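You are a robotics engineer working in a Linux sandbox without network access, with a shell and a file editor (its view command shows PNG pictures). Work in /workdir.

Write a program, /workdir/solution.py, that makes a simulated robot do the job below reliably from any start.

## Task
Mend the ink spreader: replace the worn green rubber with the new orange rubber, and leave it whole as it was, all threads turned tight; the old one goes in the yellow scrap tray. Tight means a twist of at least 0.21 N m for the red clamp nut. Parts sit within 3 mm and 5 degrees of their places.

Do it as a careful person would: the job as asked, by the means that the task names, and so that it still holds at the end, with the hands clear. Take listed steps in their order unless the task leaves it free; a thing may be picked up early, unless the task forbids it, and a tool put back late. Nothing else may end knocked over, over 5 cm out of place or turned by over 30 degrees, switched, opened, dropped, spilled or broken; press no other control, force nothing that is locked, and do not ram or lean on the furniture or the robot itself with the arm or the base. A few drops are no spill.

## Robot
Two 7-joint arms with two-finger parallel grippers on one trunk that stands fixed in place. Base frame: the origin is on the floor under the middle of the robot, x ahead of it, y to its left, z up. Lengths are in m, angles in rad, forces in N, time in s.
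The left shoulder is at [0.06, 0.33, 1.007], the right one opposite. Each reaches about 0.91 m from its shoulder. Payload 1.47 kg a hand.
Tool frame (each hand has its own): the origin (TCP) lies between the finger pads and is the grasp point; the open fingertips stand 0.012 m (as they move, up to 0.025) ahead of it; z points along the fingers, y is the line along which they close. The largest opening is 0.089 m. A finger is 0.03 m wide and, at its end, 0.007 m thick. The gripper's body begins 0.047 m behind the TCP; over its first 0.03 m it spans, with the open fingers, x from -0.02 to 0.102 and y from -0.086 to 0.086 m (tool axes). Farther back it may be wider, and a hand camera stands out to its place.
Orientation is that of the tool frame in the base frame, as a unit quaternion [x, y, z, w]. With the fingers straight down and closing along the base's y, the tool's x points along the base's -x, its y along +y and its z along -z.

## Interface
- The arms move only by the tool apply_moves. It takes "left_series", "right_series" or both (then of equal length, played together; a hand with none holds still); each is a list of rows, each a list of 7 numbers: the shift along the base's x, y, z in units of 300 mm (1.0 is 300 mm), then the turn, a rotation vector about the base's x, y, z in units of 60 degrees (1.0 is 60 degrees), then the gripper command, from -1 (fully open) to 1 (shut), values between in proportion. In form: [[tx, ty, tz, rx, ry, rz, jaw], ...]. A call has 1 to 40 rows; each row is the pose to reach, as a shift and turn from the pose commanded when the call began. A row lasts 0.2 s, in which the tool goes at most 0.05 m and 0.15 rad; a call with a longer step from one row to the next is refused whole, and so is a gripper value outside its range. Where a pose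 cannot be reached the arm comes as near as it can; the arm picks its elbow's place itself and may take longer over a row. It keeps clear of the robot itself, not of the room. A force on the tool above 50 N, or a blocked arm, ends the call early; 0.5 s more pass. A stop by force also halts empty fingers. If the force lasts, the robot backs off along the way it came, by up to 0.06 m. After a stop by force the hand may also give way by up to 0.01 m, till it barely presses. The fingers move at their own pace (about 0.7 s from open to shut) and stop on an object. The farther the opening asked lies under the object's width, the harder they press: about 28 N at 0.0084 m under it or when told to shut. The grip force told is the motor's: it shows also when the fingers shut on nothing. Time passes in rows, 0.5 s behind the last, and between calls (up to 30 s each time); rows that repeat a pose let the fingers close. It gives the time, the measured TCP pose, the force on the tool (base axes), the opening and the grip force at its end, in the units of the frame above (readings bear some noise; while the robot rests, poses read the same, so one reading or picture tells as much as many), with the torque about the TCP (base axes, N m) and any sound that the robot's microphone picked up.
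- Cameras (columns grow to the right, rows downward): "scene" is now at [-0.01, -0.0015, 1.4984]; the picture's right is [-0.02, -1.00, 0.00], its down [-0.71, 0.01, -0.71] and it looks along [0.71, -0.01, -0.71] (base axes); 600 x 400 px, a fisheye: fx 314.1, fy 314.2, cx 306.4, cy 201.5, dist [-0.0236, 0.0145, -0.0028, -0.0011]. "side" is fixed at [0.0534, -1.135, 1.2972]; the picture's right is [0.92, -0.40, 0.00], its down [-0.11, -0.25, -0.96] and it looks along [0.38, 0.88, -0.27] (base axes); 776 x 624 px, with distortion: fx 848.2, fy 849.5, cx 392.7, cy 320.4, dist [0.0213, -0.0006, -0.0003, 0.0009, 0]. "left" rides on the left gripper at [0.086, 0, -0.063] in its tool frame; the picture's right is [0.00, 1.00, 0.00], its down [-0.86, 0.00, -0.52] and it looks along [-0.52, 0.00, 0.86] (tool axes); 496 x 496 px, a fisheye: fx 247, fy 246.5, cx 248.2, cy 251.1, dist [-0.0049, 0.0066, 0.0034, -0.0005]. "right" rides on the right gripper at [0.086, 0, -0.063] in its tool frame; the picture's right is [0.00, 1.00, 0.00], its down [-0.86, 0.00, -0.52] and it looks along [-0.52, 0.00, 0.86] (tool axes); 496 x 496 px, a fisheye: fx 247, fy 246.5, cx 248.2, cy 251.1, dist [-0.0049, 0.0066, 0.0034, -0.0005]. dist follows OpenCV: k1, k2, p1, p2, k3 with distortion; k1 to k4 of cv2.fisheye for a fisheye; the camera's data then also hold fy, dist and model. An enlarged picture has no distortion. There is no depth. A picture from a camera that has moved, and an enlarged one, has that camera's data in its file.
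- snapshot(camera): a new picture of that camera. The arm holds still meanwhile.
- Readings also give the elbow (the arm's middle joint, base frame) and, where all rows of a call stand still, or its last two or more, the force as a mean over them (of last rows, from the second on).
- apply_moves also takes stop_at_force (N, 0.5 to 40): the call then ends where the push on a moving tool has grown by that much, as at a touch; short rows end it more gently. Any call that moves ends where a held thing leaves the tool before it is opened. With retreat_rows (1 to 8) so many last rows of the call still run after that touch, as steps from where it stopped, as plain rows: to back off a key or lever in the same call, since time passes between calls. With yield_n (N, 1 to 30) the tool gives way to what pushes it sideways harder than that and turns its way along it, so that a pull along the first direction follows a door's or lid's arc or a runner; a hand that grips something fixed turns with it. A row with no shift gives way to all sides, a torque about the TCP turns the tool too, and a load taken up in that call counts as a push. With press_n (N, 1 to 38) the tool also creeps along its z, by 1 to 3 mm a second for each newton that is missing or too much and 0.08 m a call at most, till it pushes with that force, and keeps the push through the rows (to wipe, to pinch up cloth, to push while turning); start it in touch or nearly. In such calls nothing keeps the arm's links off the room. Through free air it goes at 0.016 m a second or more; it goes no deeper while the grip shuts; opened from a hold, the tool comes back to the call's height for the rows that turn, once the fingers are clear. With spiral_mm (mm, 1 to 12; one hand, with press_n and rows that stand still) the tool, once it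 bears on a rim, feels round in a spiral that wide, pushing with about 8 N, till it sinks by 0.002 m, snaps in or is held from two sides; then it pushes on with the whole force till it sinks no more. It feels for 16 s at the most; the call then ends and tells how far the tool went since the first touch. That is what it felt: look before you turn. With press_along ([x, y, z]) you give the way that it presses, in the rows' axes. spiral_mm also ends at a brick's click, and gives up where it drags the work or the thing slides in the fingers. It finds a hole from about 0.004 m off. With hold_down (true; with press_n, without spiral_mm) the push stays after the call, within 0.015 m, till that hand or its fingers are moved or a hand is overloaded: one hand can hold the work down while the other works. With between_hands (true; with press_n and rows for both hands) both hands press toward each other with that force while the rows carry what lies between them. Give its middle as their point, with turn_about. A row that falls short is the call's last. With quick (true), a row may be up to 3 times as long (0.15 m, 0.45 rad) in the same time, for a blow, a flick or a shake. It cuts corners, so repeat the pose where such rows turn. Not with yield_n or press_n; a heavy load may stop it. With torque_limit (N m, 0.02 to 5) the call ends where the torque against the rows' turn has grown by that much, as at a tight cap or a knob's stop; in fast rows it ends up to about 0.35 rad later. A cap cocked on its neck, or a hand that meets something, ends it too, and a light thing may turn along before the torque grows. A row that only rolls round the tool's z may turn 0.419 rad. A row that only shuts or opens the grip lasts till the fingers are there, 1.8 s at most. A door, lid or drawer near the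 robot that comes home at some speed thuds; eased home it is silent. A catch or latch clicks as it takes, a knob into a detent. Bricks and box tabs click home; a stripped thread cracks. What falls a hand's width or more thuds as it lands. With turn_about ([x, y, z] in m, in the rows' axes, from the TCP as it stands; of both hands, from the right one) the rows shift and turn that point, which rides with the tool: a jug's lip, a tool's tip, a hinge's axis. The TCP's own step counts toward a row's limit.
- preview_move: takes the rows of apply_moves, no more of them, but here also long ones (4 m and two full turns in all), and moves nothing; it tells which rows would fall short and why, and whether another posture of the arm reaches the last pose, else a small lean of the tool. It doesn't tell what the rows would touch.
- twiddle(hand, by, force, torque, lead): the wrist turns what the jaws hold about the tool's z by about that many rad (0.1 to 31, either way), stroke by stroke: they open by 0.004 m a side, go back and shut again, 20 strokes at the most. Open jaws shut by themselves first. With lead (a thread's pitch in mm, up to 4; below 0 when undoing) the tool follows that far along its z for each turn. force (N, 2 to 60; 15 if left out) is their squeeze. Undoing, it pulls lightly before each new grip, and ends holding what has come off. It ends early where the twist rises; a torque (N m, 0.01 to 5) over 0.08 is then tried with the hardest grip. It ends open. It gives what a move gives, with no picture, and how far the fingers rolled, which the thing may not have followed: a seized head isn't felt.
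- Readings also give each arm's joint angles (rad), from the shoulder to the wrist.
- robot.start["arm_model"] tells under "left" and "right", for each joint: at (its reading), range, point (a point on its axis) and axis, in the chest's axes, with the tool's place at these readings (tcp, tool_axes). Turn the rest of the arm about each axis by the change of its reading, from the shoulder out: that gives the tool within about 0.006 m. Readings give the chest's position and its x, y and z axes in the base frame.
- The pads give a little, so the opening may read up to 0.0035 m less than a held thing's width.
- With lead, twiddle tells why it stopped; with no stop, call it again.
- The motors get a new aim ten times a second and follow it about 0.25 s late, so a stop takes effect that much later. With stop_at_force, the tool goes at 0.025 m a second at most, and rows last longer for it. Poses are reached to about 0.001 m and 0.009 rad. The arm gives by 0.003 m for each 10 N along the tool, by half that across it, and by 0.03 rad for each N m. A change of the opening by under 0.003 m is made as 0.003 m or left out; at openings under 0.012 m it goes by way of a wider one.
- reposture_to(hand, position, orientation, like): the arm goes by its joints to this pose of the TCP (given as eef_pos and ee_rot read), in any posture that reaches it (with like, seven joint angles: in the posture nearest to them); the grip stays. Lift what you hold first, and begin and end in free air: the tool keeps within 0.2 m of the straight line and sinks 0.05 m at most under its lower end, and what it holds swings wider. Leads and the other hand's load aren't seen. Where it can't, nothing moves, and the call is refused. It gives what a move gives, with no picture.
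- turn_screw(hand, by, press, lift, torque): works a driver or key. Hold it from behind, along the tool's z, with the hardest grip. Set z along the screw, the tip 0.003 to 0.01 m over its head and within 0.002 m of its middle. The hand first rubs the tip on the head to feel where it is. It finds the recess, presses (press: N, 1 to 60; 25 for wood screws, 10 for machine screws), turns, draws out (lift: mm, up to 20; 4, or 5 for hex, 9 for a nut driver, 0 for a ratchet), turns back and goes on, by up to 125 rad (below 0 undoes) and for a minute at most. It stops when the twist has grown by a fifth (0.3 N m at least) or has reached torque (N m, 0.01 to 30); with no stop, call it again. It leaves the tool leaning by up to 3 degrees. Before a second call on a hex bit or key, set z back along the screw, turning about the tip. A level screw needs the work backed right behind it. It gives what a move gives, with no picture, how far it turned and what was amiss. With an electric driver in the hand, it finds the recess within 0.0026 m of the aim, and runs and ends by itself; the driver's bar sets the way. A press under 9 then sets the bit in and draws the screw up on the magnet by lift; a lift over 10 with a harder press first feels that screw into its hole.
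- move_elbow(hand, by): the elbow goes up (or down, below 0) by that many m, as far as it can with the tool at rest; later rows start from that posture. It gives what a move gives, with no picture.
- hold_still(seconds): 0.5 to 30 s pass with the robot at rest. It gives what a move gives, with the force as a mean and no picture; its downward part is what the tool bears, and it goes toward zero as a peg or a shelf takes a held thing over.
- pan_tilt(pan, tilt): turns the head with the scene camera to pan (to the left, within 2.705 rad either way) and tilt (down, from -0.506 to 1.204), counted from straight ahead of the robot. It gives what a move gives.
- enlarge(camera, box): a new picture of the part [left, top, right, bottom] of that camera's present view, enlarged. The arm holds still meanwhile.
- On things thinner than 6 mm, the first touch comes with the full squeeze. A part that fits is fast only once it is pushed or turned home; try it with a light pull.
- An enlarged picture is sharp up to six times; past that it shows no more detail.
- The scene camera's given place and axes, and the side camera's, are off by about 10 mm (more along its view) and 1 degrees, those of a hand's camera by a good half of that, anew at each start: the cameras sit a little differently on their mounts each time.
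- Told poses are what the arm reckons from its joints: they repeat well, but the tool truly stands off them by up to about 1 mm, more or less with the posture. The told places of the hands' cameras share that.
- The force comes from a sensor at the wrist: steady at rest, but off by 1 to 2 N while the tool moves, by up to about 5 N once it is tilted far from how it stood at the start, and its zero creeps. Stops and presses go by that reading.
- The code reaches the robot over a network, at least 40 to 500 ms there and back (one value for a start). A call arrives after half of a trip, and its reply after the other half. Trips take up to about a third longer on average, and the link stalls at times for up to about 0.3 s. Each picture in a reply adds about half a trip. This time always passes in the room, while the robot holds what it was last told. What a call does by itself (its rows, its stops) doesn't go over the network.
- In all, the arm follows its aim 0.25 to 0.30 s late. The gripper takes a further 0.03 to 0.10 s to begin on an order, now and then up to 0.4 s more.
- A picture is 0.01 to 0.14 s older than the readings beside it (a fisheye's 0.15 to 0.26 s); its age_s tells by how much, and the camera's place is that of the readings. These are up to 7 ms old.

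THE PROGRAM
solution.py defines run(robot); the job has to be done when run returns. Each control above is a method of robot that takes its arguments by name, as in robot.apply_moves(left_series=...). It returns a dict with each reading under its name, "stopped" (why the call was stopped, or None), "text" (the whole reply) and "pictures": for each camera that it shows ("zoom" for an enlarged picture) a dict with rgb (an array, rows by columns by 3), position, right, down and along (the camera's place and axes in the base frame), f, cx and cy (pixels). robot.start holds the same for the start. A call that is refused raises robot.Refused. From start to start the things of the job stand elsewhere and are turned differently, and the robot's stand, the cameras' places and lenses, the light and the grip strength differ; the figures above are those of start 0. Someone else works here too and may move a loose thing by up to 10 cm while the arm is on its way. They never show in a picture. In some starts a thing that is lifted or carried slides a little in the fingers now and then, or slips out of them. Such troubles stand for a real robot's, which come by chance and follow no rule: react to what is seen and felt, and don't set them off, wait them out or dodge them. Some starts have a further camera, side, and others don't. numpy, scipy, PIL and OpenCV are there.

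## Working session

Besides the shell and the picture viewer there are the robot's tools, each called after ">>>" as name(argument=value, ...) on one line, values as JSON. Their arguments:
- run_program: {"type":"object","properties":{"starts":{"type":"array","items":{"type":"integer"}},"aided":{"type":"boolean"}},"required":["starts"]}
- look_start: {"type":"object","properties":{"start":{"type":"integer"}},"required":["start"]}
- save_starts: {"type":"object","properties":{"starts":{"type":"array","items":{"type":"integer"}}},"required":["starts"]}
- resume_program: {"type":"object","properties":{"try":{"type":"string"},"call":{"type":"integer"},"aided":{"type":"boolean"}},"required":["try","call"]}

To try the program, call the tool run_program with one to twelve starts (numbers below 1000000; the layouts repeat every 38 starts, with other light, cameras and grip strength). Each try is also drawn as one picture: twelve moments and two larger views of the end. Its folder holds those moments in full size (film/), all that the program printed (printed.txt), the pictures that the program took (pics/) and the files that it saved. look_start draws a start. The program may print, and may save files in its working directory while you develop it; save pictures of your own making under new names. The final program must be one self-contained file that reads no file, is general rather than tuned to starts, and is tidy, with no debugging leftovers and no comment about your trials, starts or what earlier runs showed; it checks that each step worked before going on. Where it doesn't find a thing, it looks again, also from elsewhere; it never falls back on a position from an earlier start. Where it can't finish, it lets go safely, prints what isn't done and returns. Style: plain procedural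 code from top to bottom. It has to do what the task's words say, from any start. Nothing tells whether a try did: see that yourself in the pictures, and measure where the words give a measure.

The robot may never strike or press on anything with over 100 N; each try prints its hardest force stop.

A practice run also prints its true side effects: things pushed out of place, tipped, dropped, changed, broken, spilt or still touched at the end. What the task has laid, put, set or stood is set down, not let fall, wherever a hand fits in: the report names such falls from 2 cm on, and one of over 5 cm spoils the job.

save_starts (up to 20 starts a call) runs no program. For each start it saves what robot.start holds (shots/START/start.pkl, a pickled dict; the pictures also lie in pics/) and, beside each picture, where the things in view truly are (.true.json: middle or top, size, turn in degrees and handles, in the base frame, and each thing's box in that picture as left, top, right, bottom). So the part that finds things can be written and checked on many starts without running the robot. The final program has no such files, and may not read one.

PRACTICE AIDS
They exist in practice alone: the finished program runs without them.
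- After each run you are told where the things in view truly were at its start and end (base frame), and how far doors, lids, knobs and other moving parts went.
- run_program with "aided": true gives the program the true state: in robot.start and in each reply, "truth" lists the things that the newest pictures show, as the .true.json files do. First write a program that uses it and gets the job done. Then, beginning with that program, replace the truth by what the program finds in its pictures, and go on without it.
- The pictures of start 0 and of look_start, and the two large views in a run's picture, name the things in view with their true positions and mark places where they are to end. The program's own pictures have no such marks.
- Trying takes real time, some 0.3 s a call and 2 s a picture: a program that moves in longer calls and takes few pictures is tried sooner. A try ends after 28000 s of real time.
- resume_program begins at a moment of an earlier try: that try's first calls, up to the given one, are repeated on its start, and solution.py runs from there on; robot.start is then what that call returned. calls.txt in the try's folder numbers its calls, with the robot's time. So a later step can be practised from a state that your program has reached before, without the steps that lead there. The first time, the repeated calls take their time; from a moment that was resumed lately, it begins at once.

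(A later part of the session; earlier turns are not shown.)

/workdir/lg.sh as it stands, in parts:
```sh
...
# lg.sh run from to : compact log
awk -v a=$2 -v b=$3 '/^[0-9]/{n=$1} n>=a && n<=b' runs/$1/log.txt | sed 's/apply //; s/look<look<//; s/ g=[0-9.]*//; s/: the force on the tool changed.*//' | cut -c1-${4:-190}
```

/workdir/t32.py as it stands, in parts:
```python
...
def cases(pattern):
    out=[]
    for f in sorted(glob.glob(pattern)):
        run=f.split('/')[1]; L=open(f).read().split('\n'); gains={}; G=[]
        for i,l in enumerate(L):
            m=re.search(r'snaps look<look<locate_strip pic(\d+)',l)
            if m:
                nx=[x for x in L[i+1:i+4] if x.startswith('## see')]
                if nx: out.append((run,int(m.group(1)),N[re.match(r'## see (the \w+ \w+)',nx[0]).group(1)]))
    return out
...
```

>>> run_program(starts=[819,822,825,828,831,832,840,841,842,843,844,845], aided=true)

```text
start 819: the program ran to its end; ended at 719 s after 383 calls; force stops 0; side effects: none; picture: runs/035_start819/film.png
truly, at the start (base frame, m): spreader holder middle [0.705, -0.053, 0.868], turned -58.0 degrees; new orange rubber middle [0.662, 0.23, 0.87], turned -95.0 degrees; clamp bar middle [0.673, -0.072, 0.871], turned -58.0 degrees; red clamp nut middle [0.636, -0.011, 0.881], turned -58.0 degrees; red clamp nut middle [0.711, -0.134, 0.881], turned -58.0 degrees; worn green rubber middle [0.666, -0.077, 0.862], turned -58.0 degrees; scrap top [0.66, -0.341, 0.854], turned -90.0 degrees; yellow scrap tray middle [0.66, -0.341, 0.862], turned -90.0 degrees; rubber stock board middle [0.662, 0.23, 0.858], turned -95.0 degrees
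truly, at the end (base frame, m): spreader holder middle [0.651, -0.074, 0.868], turned -89.0 degrees; new orange rubber middle [0.662, 0.23, 0.87], turned -95.0 degrees; clamp bar middle [0.674, -0.074, 0.876], turned -89.0 degrees; red clamp nut middle [0.653, 0.012, 0.856], turned -179.0 degrees; red clamp nut middle [0.651, -0.159, 0.856], turned -46.0 degrees; worn green rubber middle [0.651, -0.342, 0.858], turned -90.0 degrees; scrap top [0.66, -0.341, 0.854], turned -90.0 degrees; yellow scrap tray middle [0.66, -0.341, 0.862], turned -90.0 degrees; rubber stock board middle [0.662, 0.23, 0.858], turned -95.0 degrees; first near wing screw middle [0.488, -0.696, 0.875], turned to 0.0 degrees (shut 0.0, open 180.0); first near register stop middle [0.492, -0.696, 0.843], slid to 0.0 (shut -0.04, open 0.04)
truly, parts that move: first near register stop slides from -40 (shut) to 40 (open) mm: 0 at the start, 0 to 0 on the way, 0 at the end; first near wing screw turns from 0 (shut) to 180 (open) degrees: 0 at the start, 0 to 0 on the way, 0 at the end
Trouble: the worn rubber slipped from the fingers.
Trouble: the fingers did not get round the worn rubber.
Trouble: the fingers did not get round the worn rubber.
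Trouble: the worn rubber lay askew.
Not done: put the new rubber on; put the clamp bar on; put the left nut on; put the right nut on; tighten the nuts; slide the spreader back; see that the spreader is whole.

start 822: the program ran to its end; ended at 617 s after 287 calls; force stops 0; side effects: none; picture: runs/035_start822/film.png
truly, at the start (base frame, m): spreader holder middle [0.726, 0.09, 0.868], turned -97.0 degrees; new orange rubber middle [0.643, 0.372, 0.87], turned -93.0 degrees; clamp bar middle [0.69, 0.095, 0.871], turned -97.0 degrees; red clamp nut middle [0.698, 0.166, 0.881], turned -97.0 degrees; red clamp nut middle [0.681, 0.023, 0.881], turned -97.0 degrees; worn green rubber middle [0.681, 0.096, 0.862], turned -97.0 degrees; scrap top [0.631, -0.186, 0.854], turned -88.0 degrees; rubber stock board middle [0.643, 0.372, 0.858], turned -93.0 degrees; yellow scrap tray middle [0.631, -0.186, 0.862], turned -88.0 degrees
truly, at the end (base frame, m): spreader holder middle [0.609, 0.098, 0.868], turned -86.0 degrees; new orange rubber middle [0.643, 0.372, 0.87], turned -93.0 degrees; clamp bar middle [0.633, 0.101, 0.876], turned -86.0 degrees; red clamp nut middle [0.636, 0.181, 0.856], turned 158.0 degrees; red clamp nut middle [0.638, 0.012, 0.856], turned -65.0 degrees; worn green rubber middle [0.632, -0.188, 0.858], turned -88.0 degrees; scrap top [0.632, -0.186, 0.854], turned -88.0 degrees; first near wing screw middle [0.488, -0.546, 0.875], turned to 0.0 degrees (shut 0.0, open 180.0); first near register stop middle [0.492, -0.546, 0.843], slid to 0.0 (shut -0.04, open 0.04); rubber stock board middle [0.643, 0.372, 0.858], turned -93.0 degrees; yellow scrap tray middle [0.632, -0.186, 0.862], turned -88.0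 degrees; front panel of the first station middle [0.727, -0.532, 0.85], its own corners [[0.688, -0.375, 0.85], [0.684, -0.675, 0.85], [0.79, -0.699, 0.85], [0.802, -0.381, 0.85]], 100% lying open
truly, parts that move: first near wing screw turns from 0 (shut) to 180 (open) degrees: 0 at the start, 0 to 0 on the way, 0 at the end; first near register stop slides from -40 (shut) to 40 (open) mm: 0 at the start, 0 to 0 on the way, 0 at the end
Trouble: the worn rubber slipped from the fingers.
Trouble: the worn rubber lay askew.
Not done: put the new rubber on; put the clamp bar on; put the left nut on; put the right nut on; tighten the nuts; slide the spreader back; see that the spreader is whole.

start 825: the program ran to its end; ended at 1166 s after 440 calls; force stops 0; side effects: none; picture: runs/035_start825/film.png
truly, at the start (base frame, m): spreader holder middle [0.671, 0.004, 0.868], turned -88.0 degrees; new orange rubber middle [0.655, 0.272, 0.87], turned -94.0 degrees; clamp bar middle [0.634, 0.003, 0.871], turned -88.0 degrees; red clamp nut middle [0.632, 0.075, 0.881], turned -88.0 degrees; red clamp nut middle [0.636, -0.069, 0.881], turned -88.0 degrees; worn green rubber middle [0.625, 0.003, 0.862], turned -88.0 degrees; scrap top [0.667, -0.285, 0.854], turned -90.0 degrees; rubber stock board middle [0.655, 0.272, 0.858], turned -94.0 degrees
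truly, at the end (base frame, m): spreader holder middle [0.659, 0.012, 0.868], turned -92.0 degrees; new orange rubber middle [0.655, 0.272, 0.87], turned -94.0 degrees; clamp bar middle [0.684, 0.012, 0.876], turned -91.0 degrees; red clamp nut middle [0.686, 0.09, 0.856], turned 166.0 degrees; red clamp nut middle [0.689, -0.079, 0.856], turned -53.0 degrees; worn green rubber middle [0.614, 0.013, 0.879], turned -92.0 degrees; scrap top [0.667, -0.285, 0.854], turned -90.0 degrees; rubber stock board middle [0.655, 0.272, 0.858], turned -94.0 degrees; yellow scrap tray middle [0.667, -0.285, 0.862], turned -90.0 degrees; first near wing screw middle [0.488, -0.646, 0.875], turned to 0.0 degrees (shut 0.0, open 180.0); first near register stop middle [0.492, -0.646, 0.843], slid to 0.0 (shut -0.04, open 0.04); front panel of the first station middle [0.727, -0.632, 0.85], its own corners [[0.688, -0.475, 0.85], [0.684, -0.775, 0.85], [0.79, -0.799, 0.85], [0.802, -0.481, 0.85]], 100% lying open
truly, parts that move: first near wing screw turns from 0 (shut) to 180 (open) degrees: 0 at the start, 0 to 0 on the way, 0 at the end; first near register stop slides from -40 (shut) to 40 (open) mm: 0 at the start, 0 to 0 on the way, 0 at the end
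Trouble: the clamp bar slipped from the fingers.
Trouble: the worn rubber slipped from the fingers.
Trouble: the worn rubber jams on the studs.
Trouble: the worn rubber jams on the studs.
Trouble: the worn rubber jams on the studs.
Trouble: the worn rubber jams on the studs.
Trouble: the worn rubber jams on the studs.
Trouble: the worn rubber jams on the studs.
Trouble: the worn rubber jams on the studs.
Trouble: the worn rubber jams on the studs.
Trouble: the worn rubber jams on the studs.
Not done: put the worn rubber in the scrap tray; put the new rubber on; put the clamp bar on; put the left nut on; put the right nut on; tighten the nuts; slide the spreader back; see that the spreader is whole.

start 828: the program ran to its end; ended at 597 s after 314 calls; force stops 0; side effects: none; picture: runs/035_start828/film.png
truly, at the start (base frame, m): spreader holder middle [0.531, -0.014, 0.868], turned -82.0 degrees; new orange rubber middle [0.537, 0.284, 0.87], turned -85.0 degrees; clamp bar middle [0.495, -0.019, 0.871], turned -82.0 degrees; red clamp nut middle [0.485, 0.052, 0.881], turned -82.0 degrees; red clamp nut middle [0.505, -0.09, 0.881], turned -82.0 degrees; worn green rubber middle [0.486, -0.02, 0.862], turned -82.0 degrees; scrap top [0.57, -0.295, 0.854], turned -90.0 degrees; rubber stock board middle [0.537, 0.284, 0.858], turned -85.0 degrees; yellow scrap tray middle [0.57, -0.295, 0.862], turned -90.0 degrees
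truly, at the end (base frame, m): spreader holder middle [0.554, -0.008, 0.868], turned -81.0 degrees; new orange rubber middle [0.537, 0.284, 0.87], turned -85.0 degrees; clamp bar middle [0.576, -0.005, 0.876], turned -81.0 degrees; red clamp nut middle [0.542, 0.076, 0.856], turned -160.0 degrees; red clamp nut middle [0.567, -0.093, 0.856], turned -42.0 degrees; worn green rubber middle [0.562, -0.299, 0.858], turned -88.0 degrees; scrap top [0.57, -0.295, 0.854], turned -90.0 degrees; rubber stock board middle [0.537, 0.284, 0.858], turned -85.0 degrees; yellow scrap tray middle [0.57, -0.295, 0.862], turned -90.0 degrees; first near wing screw middle [0.388, -0.646, 0.875], turned to 0.0 degrees (shut 0.0, open 180.0); first near register stop middle [0.392, -0.646, 0.843], slid to 0.0 (shut -0.04, open 0.04); front panel of the first station middle [0.627, -0.632, 0.85], its own corners [[0.588, -0.475, 0.85], [0.584, -0.775, 0.85], [0.69, -0.799, 0.85], [0.702, -0.481, 0.85]], 100% lying open; small squeegee middle [0.737, 0.62, 0.884], turned -90.0 degrees
truly, parts that move: first near wing screw turns from 0 (shut) to 180 (open) degrees: 0 at the start, 0 to 0 on the way, 0 at the end; first near register stop slides from -40 (shut) to 40 (open) mm: 0 at the start, 0 to 0 on the way, 0 at the end
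Trouble: the worn rubber slipped from the fingers.
Trouble: the fingers did not get round the worn rubber.
Trouble: the worn rubber lay askew.
Not done: put the new rubber on; put the clamp bar on; put the left nut on; put the right nut on; tighten the nuts; slide the spreader back; see that the spreader is whole.

start 831: the program ran to its end; ended at 883 s after 489 calls; force stops 0; side effects: none; picture: runs/035_start831/film.png
truly, at the start (base frame, m): spreader holder middle [0.527, 0.096, 0.868], turned -95.0 degrees; new orange rubber middle [0.547, 0.376, 0.87], turned -86.0 degrees; clamp bar middle [0.491, 0.099, 0.871], turned -95.0 degrees; red clamp nut middle [0.497, 0.171, 0.881], turned -95.0 degrees; red clamp nut middle [0.485, 0.028, 0.881], turned -95.0 degrees; worn green rubber middle [0.482, 0.1, 0.862], turned -95.0 degrees; scrap top [0.558, -0.195, 0.854], turned -88.0 degrees; yellow scrap tray middle [0.558, -0.195, 0.862], turned -88.0 degrees; rubber stock board middle [0.547, 0.376, 0.858], turned -86.0 degrees
truly, at the end (base frame, m): spreader holder middle [0.55, 0.093, 0.868], turned -94.0 degrees; new orange rubber middle [0.547, 0.376, 0.87], turned -86.0 degrees; clamp bar middle [0.572, 0.091, 0.876], turned -94.0 degrees; red clamp nut middle [0.559, 0.177, 0.856], turned 152.0 degrees; red clamp nut middle [0.543, 0.009, 0.856], turned -78.0 degrees; worn green rubber middle [0.443, 0.085, 0.854], turned -93.0 degrees; scrap top [0.558, -0.195, 0.854], turned -88.0 degrees; rubber stock board middle [0.547, 0.376, 0.858], turned -86.0 degrees; first near wing screw middle [0.388, -0.546, 0.875], turned to 0.0 degrees (shut 0.0, open 180.0); first near register stop middle [0.392, -0.546,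 0.843], slid to 0.0 (shut -0.04, open 0.04); yellow scrap tray middle [0.558, -0.195, 0.862], turned -88.0 degrees; front panel of the first station middle [0.627, -0.532, 0.85], its own corners [[0.588, -0.375, 0.85], [0.584, -0.675, 0.85], [0.69, -0.699, 0.85], [0.702, -0.381, 0.85]], 100% lying open; middle panel of the first station middle [0.789, -0.547, 0.85], its own corners [[0.75, -0.392, 0.85], [0.747, -0.69, 0.85], [0.851, -0.71, 0.85], [0.864, -0.4, 0.85]], 100% lying open
truly, parts that move: first near wing screw turns from 0 (shut) to 180 (open) degrees: 0 at the start, 0 to 0 on the way, 0 at the end; first near register stop slides from -40 (shut) to 40 (open) mm: 0 at the start, 0 to 0 on the way, 0 at the end
Trouble: the worn rubber slipped from the fingers.
Trouble: the fingers did not get round the worn rubber.
Trouble: the fingers did not get round the worn rubber.
Trouble: the fingers did not get round the worn rubber.
Trouble: the fingers did not get round the worn rubber.
Not done: put the worn rubber in the scrap tray; put the new rubber on; put the clamp bar on; put the left nut on; put the right nut on; tighten the nuts; slide the spreader back; see that the spreader is whole.

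start 832: the program ran to its end; ended at 467 s after 239 calls; force stops 0; side effects: none; picture: runs/035_start832/film.png
truly, at the start (base frame, m): spreader holder middle [0.552, 0.001, 0.868], turned -50.0 degrees; new orange rubber middle [0.504, 0.28, 0.87], turned -84.0 degrees; clamp bar middle [0.524, -0.022, 0.871], turned -50.0 degrees; red clamp nut middle [0.478, 0.033, 0.881], turned -50.0 degrees; red clamp nut middle [0.57, -0.078, 0.881], turned -50.0 degrees; worn green rubber middle [0.517, -0.028, 0.862], turned -50.0 degrees; scrap top [0.503, -0.288, 0.854], turned -94.0 degrees; yellow scrap tray middle [0.503, -0.288, 0.862], turned -94.0 degrees; rubber stock board middle [0.504, 0.28, 0.858], turned -84.0 degrees
truly, at the end (base frame, m): spreader holder middle [0.551, 0.006, 0.868], turned -49.0 degrees; new orange rubber middle [0.504, 0.28, 0.87], turned -84.0 degrees; clamp bar middle [0.569, 0.022, 0.876], turned -49.0 degrees; red clamp nut middle [0.517, 0.087, 0.856], turned -97.0 degrees; red clamp nut middle [0.626, -0.043, 0.856], turned 24.0 degrees; worn green rubber middle [0.503, -0.289, 0.858], turned -93.0 degrees; scrap top [0.503, -0.288, 0.854], turned -94.0 degrees; yellow scrap tray middle [0.503, -0.288, 0.862], turned -94.0 degrees; rubber stock board middle [0.504, 0.28, 0.858], turned -84.0 degrees; first near wing screw middle [0.338, -0.646, 0.875], turned to 0.0 degrees (shut 0.0, open 180.0); front panel of the first station middle [0.577, -0.632, 0.85], its own corners [[0.538, -0.475, 0.85], [0.534, -0.775, 0.85], [0.64, -0.799, 0.85], [0.652, -0.481, 0.85]], 100% lying open; first near register stop middle [0.342, -0.646, 0.843], slid to 0.0 (shut -0.04, open 0.04); small squeegee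 middle [0.687, 0.62, 0.884], turned -90.0 degrees; middle panel of the first station middle [0.739, -0.647, 0.85], its own corners [[0.7, -0.492, 0.85], [0.697, -0.79, 0.85], [0.801, -0.81, 0.85], [0.814, -0.5, 0.85]], 100% lying open
truly, parts that move: first near wing screw turns from 0 (shut) to 180 (open) degrees: 0 at the start, 0 to 0 on the way, 0 at the end; first near register stop slides from -40 (shut) to 40 (open) mm: 0 at the start, 0 to 0 on the way, 0 at the end
Trouble: the worn rubber slipped from the fingers.
Not done: put the new rubber on; put the clamp bar on; put the left nut on; put the right nut on; tighten the nuts; slide the spreader back; see that the spreader is whole.

start 840: the program ran to its end; ended at 584 s after 314 calls; force stops 0; side effects: none; picture: runs/035_start840/film.png
truly, at the start (base frame, m): spreader holder middle [0.588, -0.109, 0.868], turned -100.0 degrees; new orange rubber middle [0.562, 0.191, 0.87], turned -94.0 degrees; clamp bar middle [0.552, -0.102, 0.871], turned -100.0 degrees; red clamp nut middle [0.564, -0.031, 0.881], turned -100.0 degrees; red clamp nut middle [0.54, -0.173, 0.881], turned -100.0 degrees; worn green rubber middle [0.543, -0.101, 0.862], turned -100.0 degrees; scrap top [0.547, -0.393, 0.854], turned -94.0 degrees; rubber stock board middle [0.562, 0.191, 0.858], turned -94.0 degrees; yellow scrap tray middle [0.547, -0.393, 0.862], turned -94.0 degrees
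truly, at the end (base frame, m): spreader holder middle [0.614, -0.109, 0.868], turned -99.0 degrees; new orange rubber middle [0.562, 0.191, 0.87], turned -94.0 degrees; clamp bar middle [0.637, -0.111, 0.876], turned -98.0 degrees; red clamp nut middle [0.627, -0.027, 0.856], turned 169.0 degrees; red clamp nut middle [0.602, -0.195, 0.856], turned -62.0 degrees; worn green rubber middle [0.547, -0.396, 0.858], turned -93.0 degrees; scrap top [0.548, -0.393, 0.854], turned -94.0 degrees; yellow scrap tray middle [0.548, -0.393, 0.862], turned -94.0 degrees; rubber stock board middle [0.562, 0.191, 0.858], turned -94.0 degrees; small squeegee middle [0.737, 0.52, 0.884], turned -90.0 degrees; first near wing screw middle [0.388, -0.746, 0.875], turned to 0.0 degrees (shut 0.0, open 180.0); first near register stop middle [0.392, -0.746, 0.843], slid to 0.0 (shut -0.04, open 0.04); front panel of the first station middle [0.627, -0.732, 0.85], its own corners [[0.588, -0.575, 0.85], [0.584, -0.875, 0.85], [0.69, -0.899, 0.85], [0.702, -0.581, 0.85]], 100% lying open
truly, parts that move: first near register stop slides from -40 (shut) to 40 (open) mm: 0 at the start, 0 to 0 on the way, 0 at the end; first near wing screw turns from 0 (shut) to 180 (open) degrees: 0 at the start, 0 to 0 on the way, 0 at the end
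Trouble: the worn rubber slipped from the fingers.
Trouble: the fingers did not get round the worn rubber.
Not done: put the new rubber on; put the clamp bar on; put the left nut on; put the right nut on; tighten the nuts; slide the spreader back; see that the spreader is whole.

start 841: the program ran to its end; ended at 547 s after 280 calls; force stops 0; side effects: none; picture: runs/035_start841/film.png
truly, at the start (base frame, m): spreader holder middle [0.554, -0.066, 0.868], turned -103.0 degrees; new orange rubber middle [0.552, 0.229, 0.87], turned -90.0 degrees; clamp bar middle [0.519, -0.057, 0.871], turned -103.0 degrees; red clamp nut middle [0.536, 0.013, 0.881], turned -103.0 degrees; red clamp nut middle [0.502, -0.127, 0.881], turned -103.0 degrees; worn green rubber middle [0.51, -0.055, 0.862], turned -103.0 degrees; scrap top [0.557, -0.347, 0.854], turned -85.0 degrees; yellow scrap tray middle [0.557, -0.347, 0.862], turned -85.0 degrees; rubber stock board middle [0.552, 0.229, 0.858], turned -90.0 degrees
truly, at the end (base frame, m): spreader holder middle [0.553, -0.066, 0.868], turned -103.0 degrees; new orange rubber middle [0.552, 0.229, 0.87], turned -90.0 degrees; clamp bar middle [0.576, -0.071, 0.876], turned -103.0 degrees; red clamp nut middle [0.597, 0.011, 0.856], turned 157.0 degrees; red clamp nut middle [0.557, -0.155, 0.856], turned -81.0 degrees; worn green rubber middle [0.559, -0.349, 0.858], turned -85.0 degrees; scrap top [0.557, -0.347, 0.854], turned -85.0 degrees; yellow scrap tray middle [0.557, -0.347, 0.862], turned -85.0 degrees; rubber stock board middle [0.552, 0.229, 0.858], turned -90.0 degrees; first near wing screw middle [0.388, -0.696, 0.875], turned to 0.0 degrees (shut 0.0, open 180.0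); first near register stop middle [0.392, -0.696, 0.843], slid to 0.0 (shut -0.04, open 0.04); small squeegee middle [0.737, 0.57, 0.884], turned -90.0 degrees; front panel of the first station middle [0.627, -0.682, 0.85], its own corners [[0.588, -0.525, 0.85], [0.584, -0.825, 0.85], [0.69, -0.849, 0.85], [0.702, -0.531, 0.85]], 100% lying open
truly, parts that move: first near register stop slides from -40 (shut) to 40 (open) mm: 0 at the start, 0 to 0 on the way, 0 at the end; first near wing screw turns from 0 (shut) to 180 (open) degrees: 0 at the start, 0 to 0 on the way, 0 at the end
Trouble: the worn rubber slipped from the fingers.
Trouble: the worn rubber lay askew.
Not done: put the new rubber on; put the clamp bar on; put the left nut on; put the right nut on; tighten the nuts; slide the spreader back; see that the spreader is whole.

start 842: the program ran to its end; ended at 366 s after 237 calls; force stops 0; side effects: none; picture: runs/035_start842/film.png
truly, at the start (base frame, m): spreader holder middle [0.57, -0.005, 0.868], turned -87.0 degrees; new orange rubber middle [0.542, 0.271, 0.87], turned -88.0 degrees; clamp bar middle [0.533, -0.007, 0.871], turned -87.0 degrees; red clamp nut middle [0.529, 0.065, 0.881], turned -87.0 degrees; red clamp nut middle [0.538, -0.079, 0.881], turned -87.0 degrees; worn green rubber middle [0.524, -0.007, 0.862], turned -87.0 degrees; scrap top [0.57, -0.3, 0.854], turned -107.0 degrees; rubber stock board middle [0.542, 0.271, 0.858], turned -88.0 degrees; yellow scrap tray middle [0.57, -0.3, 0.862], turned -107.0 degrees
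truly, at the end (base frame, m): spreader holder middle [0.568, -0.004, 0.868], turned -87.0 degrees; new orange rubber middle [0.542, 0.271, 0.87], turned -88.0 degrees; clamp bar middle [0.591, -0.003, 0.876], turned -87.0 degrees; red clamp nut middle [0.587, 0.081, 0.856], turned -171.0 degrees; red clamp nut middle [0.598, -0.089, 0.856], turned -47.0 degrees; worn green rubber middle [0.569, -0.3, 0.858], turned -107.0 degrees; scrap top [0.57, -0.3, 0.854], turned -107.0 degrees; rubber stock board middle [0.542, 0.271, 0.858], turned -88.0 degrees; yellow scrap tray middle [0.57, -0.3, 0.862], turned -107.0 degrees; first near wing screw middle [0.388, -0.646, 0.875], turned to 0.0 degrees (shut 0.0, open 180.0); first near register stop middle [0.392, -0.646, 0.843], slid to 0.0 (shut -0.04, open 0.04); front panel of the first station middle [0.627, -0.632, 0.85], its own corners [[0.588, -0.475, 0.85], [0.584, -0.775, 0.85], [0.69, -0.799, 0.85], [0.702, -0.481, 0.85]], 100% lying open; small squeegee middle [0.737, 0.62, 0.884], turned -90.0 degrees
truly, parts that move: first near wing screw turns from 0 (shut) to 180 (open) degrees: 0 at the start, 0 to 0 on the way, 0 at the end; first near register stop slides from -40 (shut) to 40 (open) mm: 0 at the start, 0 to 0 on the way, 0 at the end
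Trouble: the worn rubber slipped from the fingers.
Not done: put the new rubber on; put the clamp bar on; put the left nut on; put the right nut on; tighten the nuts; slide the spreader back; see that the spreader is whole.

start 843: the program ran to its end; ended at 467 s after 252 calls; force stops 0; side effects: none; picture: runs/035_start843/film.png
truly, at the start (base frame, m): spreader holder middle [0.632, -0.099, 0.868], turned -62.0 degrees; new orange rubber middle [0.565, 0.192, 0.87], turned -78.0 degrees; clamp bar middle [0.6, -0.116, 0.871], turned -62.0 degrees; red clamp nut middle [0.566, -0.053, 0.881], turned -62.0 degrees; red clamp nut middle [0.634, -0.18, 0.881], turned -62.0 degrees; worn green rubber middle [0.592, -0.12, 0.862], turned -62.0 degrees; scrap top [0.54, -0.395, 0.854], turned -92.0 degrees; yellow scrap tray middle [0.54, -0.395, 0.862], turned -92.0 degrees; rubber stock board middle [0.565, 0.192, 0.858], turned -78.0 degrees
truly, at the end (base frame, m): spreader holder middle [0.632, -0.099, 0.868], turned -61.0 degrees; new orange rubber middle [0.565, 0.192, 0.87], turned -78.0 degrees; clamp bar middle [0.651, -0.087, 0.876], turned -60.0 degrees; red clamp nut middle [0.613, -0.013, 0.856], turned -113.0 degrees; red clamp nut middle [0.694, -0.164, 0.856], turned 16.0 degrees; worn green rubber middle [0.539, -0.4, 0.858], turned 88.0 degrees; scrap top [0.54, -0.396, 0.854], turned -92.0 degrees; yellow scrap tray middle [0.54, -0.396, 0.862], turned -92.0 degrees; rubber stock board middle [0.565, 0.192, 0.858], turned -78.0 degrees; small squeegee middle [0.737, 0.52, 0.884], turned -90.0 degrees; first near wing screw middle [0.388, -0.746, 0.875], turned to 0.0 degrees (shut 0.0, open 180.0); first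 near register stop middle [0.392, -0.746, 0.843], slid to 0.0 (shut -0.04, open 0.04); front panel of the first station middle [0.627, -0.732, 0.85], its own corners [[0.588, -0.575, 0.85], [0.584, -0.875, 0.85], [0.69, -0.899, 0.85], [0.702, -0.581, 0.85]], 100% lying open
truly, parts that move: first near wing screw turns from 0 (shut) to 180 (open) degrees: 0 at the start, 0 to 0 on the way, 0 at the end; first near register stop slides from -40 (shut) to 40 (open) mm: 0 at the start, 0 to 0 on the way, 0 at the end
Trouble: the worn rubber slipped from the fingers.
Not done: put the new rubber on; put the clamp bar on; put the left nut on; put the right nut on; tighten the nuts; slide the spreader back; see that the spreader is whole.

start 844: the program ran to its end; ended at 449 s after 266 calls; force stops 0; side effects: none; picture: runs/035_start844/film.png
truly, at the start (base frame, m): spreader holder middle [0.699, -0.09, 0.868], turned -95.0 degrees; new orange rubber middle [0.667, 0.182, 0.87], turned -81.0 degrees; clamp bar middle [0.663, -0.087, 0.871], turned -95.0 degrees; red clamp nut middle [0.669, -0.015, 0.881], turned -95.0 degrees; red clamp nut middle [0.656, -0.158, 0.881], turned -95.0 degrees; worn green rubber middle [0.654, -0.086, 0.862], turned -95.0 degrees; scrap top [0.662, -0.392, 0.854], turned -93.0 degrees; yellow scrap tray middle [0.662, -0.392, 0.862], turned -93.0 degrees
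truly, at the end (base frame, m): spreader holder middle [0.615, -0.088, 0.868], turned -92.0 degrees; new orange rubber middle [0.667, 0.182, 0.87], turned -81.0 degrees; clamp bar middle [0.639, -0.086, 0.876], turned -91.0 degrees; red clamp nut middle [0.642, -0.002, 0.856], turned -175.0 degrees; red clamp nut middle [0.643, -0.172, 0.856], turned -33.0 degrees; worn green rubber middle [0.662, -0.393, 0.858], turned -93.0 degrees; scrap top [0.662, -0.392, 0.854], turned -93.0 degrees; yellow scrap tray middle [0.662, -0.392, 0.862], turned -93.0 degrees; rubber stock board middle [0.667, 0.182, 0.858], turned -81.0 degrees; first near wing screw middle [0.488, -0.746, 0.875], turned to 0.0 degrees (shut 0.0, open 180.0); first near register stop middle [0.492, -0.746, 0.843], slid to 0.0 (shut -0.04, open 0.04)
truly, parts that move: first near wing screw turns from 0 (shut) to 180 (open) degrees: 0 at the start, 0 to 0 on the way, 0 at the end; first near register stop slides from -40 (shut) to 40 (open) mm: 0 at the start, 0 to 0 on the way, 0 at the end
Trouble: the clamp bar slipped from the fingers.
Trouble: the worn rubber slipped from the fingers.
Not done: put the new rubber on; put the clamp bar on; put the left nut on; put the right nut on; tighten the nuts; slide the spreader back; see that the spreader is whole.

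start 845: the program ran to its end; ended at 418 s after 243 calls; force stops 0; side effects: none; picture: runs/035_start845/film.png
truly, at the start (base frame, m): spreader holder middle [0.625, -0.025, 0.868], turned -81.0 degrees; new orange rubber middle [0.591, 0.28, 0.87], turned -86.0 degrees; clamp bar middle [0.589, -0.031, 0.871], turned -81.0 degrees; red clamp nut middle [0.578, 0.04, 0.881], turned -81.0 degrees; red clamp nut middle [0.601, -0.102, 0.881], turned -81.0 degrees; worn green rubber middle [0.58, -0.033, 0.862], turned -81.0 degrees; scrap top [0.602, -0.3, 0.854], turned -90.0 degrees; rubber stock board middle [0.591, 0.28, 0.858], turned -86.0 degrees; yellow scrap tray middle [0.602, -0.3, 0.862], turned -90.0 degrees
truly, at the end (base frame, m): spreader holder middle [0.624, -0.024, 0.868], turned -79.0 degrees; new orange rubber middle [0.591, 0.28, 0.87], turned -86.0 degrees; clamp bar middle [0.648, -0.019, 0.876], turned -80.0 degrees; red clamp nut middle [0.635, 0.063, 0.856], turned -160.0 degrees; red clamp nut middle [0.663, -0.104, 0.856], turned -28.0 degrees; worn green rubber middle [0.602, -0.304, 0.858], turned -90.0 degrees; scrap top [0.602, -0.3, 0.854], turned -90.0 degrees; rubber stock board middle [0.591, 0.28, 0.858], turned -86.0 degrees; yellow scrap tray middle [0.602, -0.3, 0.862], turned -90.0 degrees; first near wing screw middle [0.438, -0.646, 0.875], turned to 0.0 degrees (shut 0.0, open 180.0); first near register stop middle [0.442, -0.646, 0.843], slid to 0.0 (shut -0.04, open 0.04); front panel of the first station middle [0.677, -0.632, 0.85], its own corners [[0.638, -0.475, 0.85], [0.634, -0.775, 0.85], [0.74, -0.799, 0.85], [0.752, -0.481, 0.85]], 100% lying open
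truly, parts that move: first near wing screw turns from 0 (shut) to 180 (open) degrees: 0 at the start, 0 to 0 on the way, 0 at the end; first near register stop slides from -40 (shut) to 40 (open) mm: 0 at the start, 0 to 0 on the way, 0 at the end
Trouble: the worn rubber slipped from the fingers.
Not done: put the new rubber on; put the clamp bar on; put the left nut on; put the right nut on; tighten the nuts; slide the spreader back; see that the spreader is whole.
```

```bash
cd /workdir; c() { sed 's/apply //; s/look<look<//; s/ g=[0-9.]*//; s/ T=\[[^]]*\]//; s/ q=\[[^]]*\]//; s/: the force on the tool.*//' | cut -c1-200; }; sed -n '/FUZZ drop/,$p' runs/035_start825/log.txt | head -75 | c
```

```text
## FUZZ drop the worn rubber 0.0094
240 arrive<carry_strip<move_strip r t=424.5 p=[0.6182, -0.0643, 0.9191] yaw=-88.0 pit=3.7 F=[0.2, 0.5, -0.7] w=0.0
## PRINT Trouble: the worn rubber slipped from the fingers.
241 set_jaws<release<let_go r t=425.9 p=[0.6183, -0.0642, 0.919] yaw=-88.0 pit=3.2 F=[0.1, 0.4, -0.7] w=0.016
242 release<let_go r t=426.9 p=[0.6179, -0.0638, 0.9397] yaw=-88.0 pit=3.4 F=[0.2, 0.4, -1.1] w=0.016
243 travel<stand_by r t=427.8 p=[0.6182, -0.0638, 0.9449] yaw=-88.0 pit=3.5 F=[0.3, 0.4, -0.7] w=0.016
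244 arrive<travel<stand_by r t=430.7 p=[0.4398, -0.3699, 1.0301] yaw=179.8 pit=-0.2 F=[0.2, 0.4, -0.6] w=0.016
245 arrive<travel<locate_tray r t=433.1 p=[0.6662, -0.3256, 1.0399] yaw=-90.0 pit=-0.1 F=[0.2, 0.5, -0.8] w=0.0651
246 snaps look pic42
      truth: old [0.616, 0.005, 0.879] -88/13
## tray [ 0.666 -0.286 -0.   ] 0.8322
247 arrive<travel<locate_strip r t=436.4 p=[0.6263, -0.0354, 0.9721] yaw=-88.1 pit=-0.2 F=[0.1, 0.5, -0.7] w=0.0651
248 snaps look pic43
## see the worn rubber 0.6207 [0.6251 0.0062 0.0511 0.8674 0.1313 0.1705] [0.3472 0.6111 1.     0.1111 0.5417 0.3333]
## see the worn rubber 0.6215 [0.625  0.0063 0.0511 0.8678 0.1267 0.1747] [0.3472 0.5556 0.8889 0.1667 0.5417 0.3333]
## see the worn rubber 0.5732 [ 0.6292 -0.0185  0.0195  0.8448 -0.1574  0.202 ] [0.4306 0.9722 0.3056 1.     0.375  0.375 ]
## see the worn rubber 0.6554 [0.6236 0.0051 0.0366 0.884  0.002  0.2073] [0.8472 0.9167 1.     0.4444 0.5417 0.4583]
## see the worn rubber 0.6516 [0.6236 0.0051 0.0367 0.8839 0.0014 0.205 ] [0.8472 0.9167 1.     0.4167 0.5    0.375 ]
249 arrive<travel<take_hold r t=454.1 p=[0.6177, -0.0633, 0.924] yaw=-88.1 pit=-0.1 F=[0.1, 0.7, -0.5] w=0.0619
250 hold_ rest<take_hold<grip_strip r t=455.3 p=[0.6178, -0.0633, 0.924] yaw=-88.1 pit=-0.1 F=[0.1, 0.8, -0.5] w=0.0619
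251 take_hold<grip_strip<take_strip r t=457.4 p=[0.6175, -0.0632, 0.8937] yaw=-88.1 pit=-0.1 F=[0.1, 0.7, -0.5] w=0.0619
252 set_jaws<take_hold<grip_strip r t=459.1 p=[0.6175, -0.063, 0.894] yaw=-88.1 pit=-0.1 F=[0.3, 0.7, -0.3] w=0.0473
253 snaps look pic44
      truth: holder [0.661, 0.006, 0.868] -89/0; old [0.616, 0.005, 0.879] -89/12
## grip [-4.3081  1.5286 -4.5386 -3.0809 -1.5593  0.0401] [0.5417 0.5417    nan 0.3333    nan 0.25  ]
254 take_strip<move_strip<scrap_old_rubber r t=460.5 p=[0.617, -0.0633, 0.898] yaw=-88.1 pit=-0.8 F=[0.2, 0.7, -5.6] w=0.0473
255 hold_ rest<pull<take_strip r t=461.7 p=[0.6172, -0.0631, 0.8988] yaw=-88.1 pit=-0.6 F=[0.0, 0.8, -5.8] w=0.0473
256 work_down<take_strip<move_strip r t=469.6 p=[0.617, -0.062, 0.8941] yaw=-88.2 pit=0.0 F=[0.3, 1.2, 2.8] w=0.0473
257 set_jaws<release<work_down r t=471.1 p=[0.6177, -0.063, 0.8922] yaw=-88.2 pit=0.0 F=[0.0, 0.8, -0.7] w=0.0632
258 release<work_down<take_strip r t=472.2 p=[0.6171, -0.0627, 0.9371] yaw=-88.2 pit=0.0 F=[0.2, 0.7, -1.1] w=0.0632
## PRINT Trouble: the worn rubber jams on the studs.
259 set_jaws<release<let_go r t=473.2 p=[0.617, -0.0632, 0.9377] yaw=-88.2 pit=-0.1 F=[0.2, 0.8, -0.8] w=0.0792
260 release<let_go r t=474.1 p=[0.6169, -0.0632, 0.9403] yaw=-88.2 pit=-0.1 F=[-0.1, 0.6, -0.7] w=0.0792
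261 travel<stand_by r t=475.0 p=[0.6171, -0.0634, 0.9457] yaw=-88.2 pit=-0.1 F=[0.0, 0.6, -1.0] w=0.0792
262 arrive<travel<stand_by r t=478.0 p=[0.4404, -0.3706, 1.0307] yaw=-179.8 pit=-0.2 F=[0.2, 0.6, -0.6] w=0.0792
263 arrive<travel<locate_tray r t=480.4 p=[0.6665, -0.3264, 1.0406] yaw=-89.7 pit=-0.0 F=[0.0, 0.7, -0.3] w=0.0651
264 snaps look pic45
      truth: holder [0.66, 0.007, 0.868] -89/0; bar [0.684, 0.007, 0.876] -88/0; old [0.615, 0.006, 0.879] -89/13
## tray [ 0.666 -0.286 -0.   ] 0.8260
265 arrive<travel<locate_strip r t=483.7 p=[0.6253, -0.0354, 0.9893] yaw=-87.9 pit=-0.3 F=[0.1, 0.7, -0.7] w=0.0651
266 snaps look pic46
## see the worn rubber 0.7092 [0.6228 0.0059 0.0276 0.8842 0.0059 0.2102] [0.8333 0.7917 1.     0.5556 0.5417 0.5   ]
## see the worn rubber 0.6975 [0.6228 0.0059 0.0278 0.8841 0.0061 0.2046] [0.8194 0.7917 1.     0.4722 0.5417 0.5417]
## see the worn rubber 0.5714 [ 0.6296 -0.0156  0.0031  0.8319 -0.2556  0.1813] [0.4167 0.9583 0.3611 0.1944 0.2917 0.3333]
## see the worn rubber 0.6546 [0.6228 0.0059 0.0276 0.8843 0.0062 0.208 ] [0.8056 0.7778 1.     0.6667 0.5417 0.5417]
## see the worn rubber 0.6444 [0.6227 0.0059 0.0276 0.8843 0.0058 0.2105] [0.8056 0.7639 1.     0.5556 0.5417 0.5   ]
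267 arrive<travel<take_hold r t=502.1 p=[0.6158, -0.0628, 0.9242] yaw=-88.4 pit=-0.2 F=[0.1, 0.7, -0.6] w=0.0624
268 hold_ rest<take_hold<grip_strip r t=503.2 p=[0.6159, -0.0627, 0.9245] yaw=-88.4 pit=-0.2 F=[0.1, 0.6, -0.6] w=0.0624
269 take_hold<grip_strip<take_strip r t=505.4 p=[0.6162, -0.0621, 0.8943] yaw=-88.4 pit=-0.2 F=[0.2, 0.7, -0.5] w=0.0624
270 set_jaws<take_hold<grip_strip r t=507.3 p=[0.6164, -0.0623, 0.8947] yaw=-88.4 pit=-0.2 F=[0.7, 0.7, -0.5] w=0.0473
271 snaps look pic47
      truth: bar [0.684, 0.007, 0.876] -89/0; old [0.615, 0.006, 0.879] -89/12
## grip [-5.1771  1.6651 -0.6424 -2.8968 -7.1347  0.0261] [0.5833 0.4861    nan 0.3611    nan 0.2917]
272 take_strip<move_strip<scrap_old_rubber r t=508.7 p=[0.6156, -0.0631, 0.8993] yaw=-88.4 pit=-0.8 F=[0.2, 0.6, -5.8] w=0.0473
273 hold_ rest<pull<take_strip r t=509.9 p=[0.6158, -0.063, 0.8998] yaw=-88.4 pit=-0.8 F=[0.1, 0.7, -5.9] w=0.0473
274 work_down<take_strip<move_strip r t=517.8 p=[0.6159, -0.0623, 0.8948] yaw=-88.5 pit=-0.1 F=[-1.3, 0.2, 3.2] w=0.0473
275 set_jaws<release<work_down r t=519.2 p=[0.616, -0.0625, 0.8923] yaw=-88.1 pit=-0.2 F=[0.2, 0.7, -0.7] w=0.0632
276 release<work_down<take_strip r t=520.3 p=[0.6162, -0.0627, 0.9369] yaw=-88.2 pit=-0.1 F=[0.4, 0.4, -1.1] w=0.0632
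## PRINT Trouble: the worn rubber jams on the studs.
277 set_jaws<release<let_go r t=521.2 p=[0.6159, -0.0625, 0.9378] yaw=-88.2 pit=-0.0 F=[0.1, 0.8, -0.6] w=0.0792
278 release<let_go r t=522.2 p=[0.6158, -0.0626, 0.9411] yaw=-88.2 pit=-0.0 F=[0.2, 0.6, -0.6] w=0.0792
279 travel<stand_by r t=523.1 p=[0.6158, -0.0627, 0.9463] yaw=-88.2 pit=-0.0 F=[0.0, 0.7, -0.5] w=0.0792
280 arrive<travel<stand_by r t=526.0 p=[0.44, -0.3702, 1.0308] yaw=179.9 pit=-0.1 F=[0.0, 0.7, -0.7] w=0.0792
281 arrive<travel<locate_tray r t=528.3 p=[0.6662, -0.3257, 1.0407] yaw=-89.8 pit=-0.0 F=[0.1, 0.6, -0.6] w=0.0651
282 snaps look pic48
      truth: holder [0.66, 0.006, 0.868] -89/0; bar [0.684, 0.006, 0.876] -89/0
## tray [ 0.666 -0.286 -0.   ] 0.8311
283 arrive<travel<locate_strip r t=531.6 p=[0.6241, -0.0341, 0.9902] yaw=-88.5 pit=0.1 F=[0.1, 0.6, -0.5] w=0.0651
284 snaps look pic49
## see the worn rubber 0.7178 [ 0.6226  0.006   0.023   0.8837 -0.0016  0.2028] [0.6667 0.7361 0.9722 0.6111 0.7083 0.375 ]
## see the worn rubber 0.7108 [0.6226 0.0059 0.0231 0.8838 0.0001 0.204 ] [0.6528 0.6806 0.9722 0.5    0.625  0.375 ]
## see the worn rubber 0.5798 [ 0.6258 -0.022   0.0459  0.8619  0.2379  0.    ] [0.5417 0.6944 0.3611 0.3056 0.2917 0.2917]
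## see the worn rubber 0.6330 [ 0.6226  0.006   0.0235  0.8837 -0.0008  0.1994] [0.6944 0.6944 0.9722 0.4444 0.625  0.3333]
## see the worn rubber 0.6439 [ 0.6226  0.0059  0.0229  0.8838 -0.      0.2013] [0.6806 0.6667 1.     0.4722 0.625  0.375 ]
## band 49 False True
```

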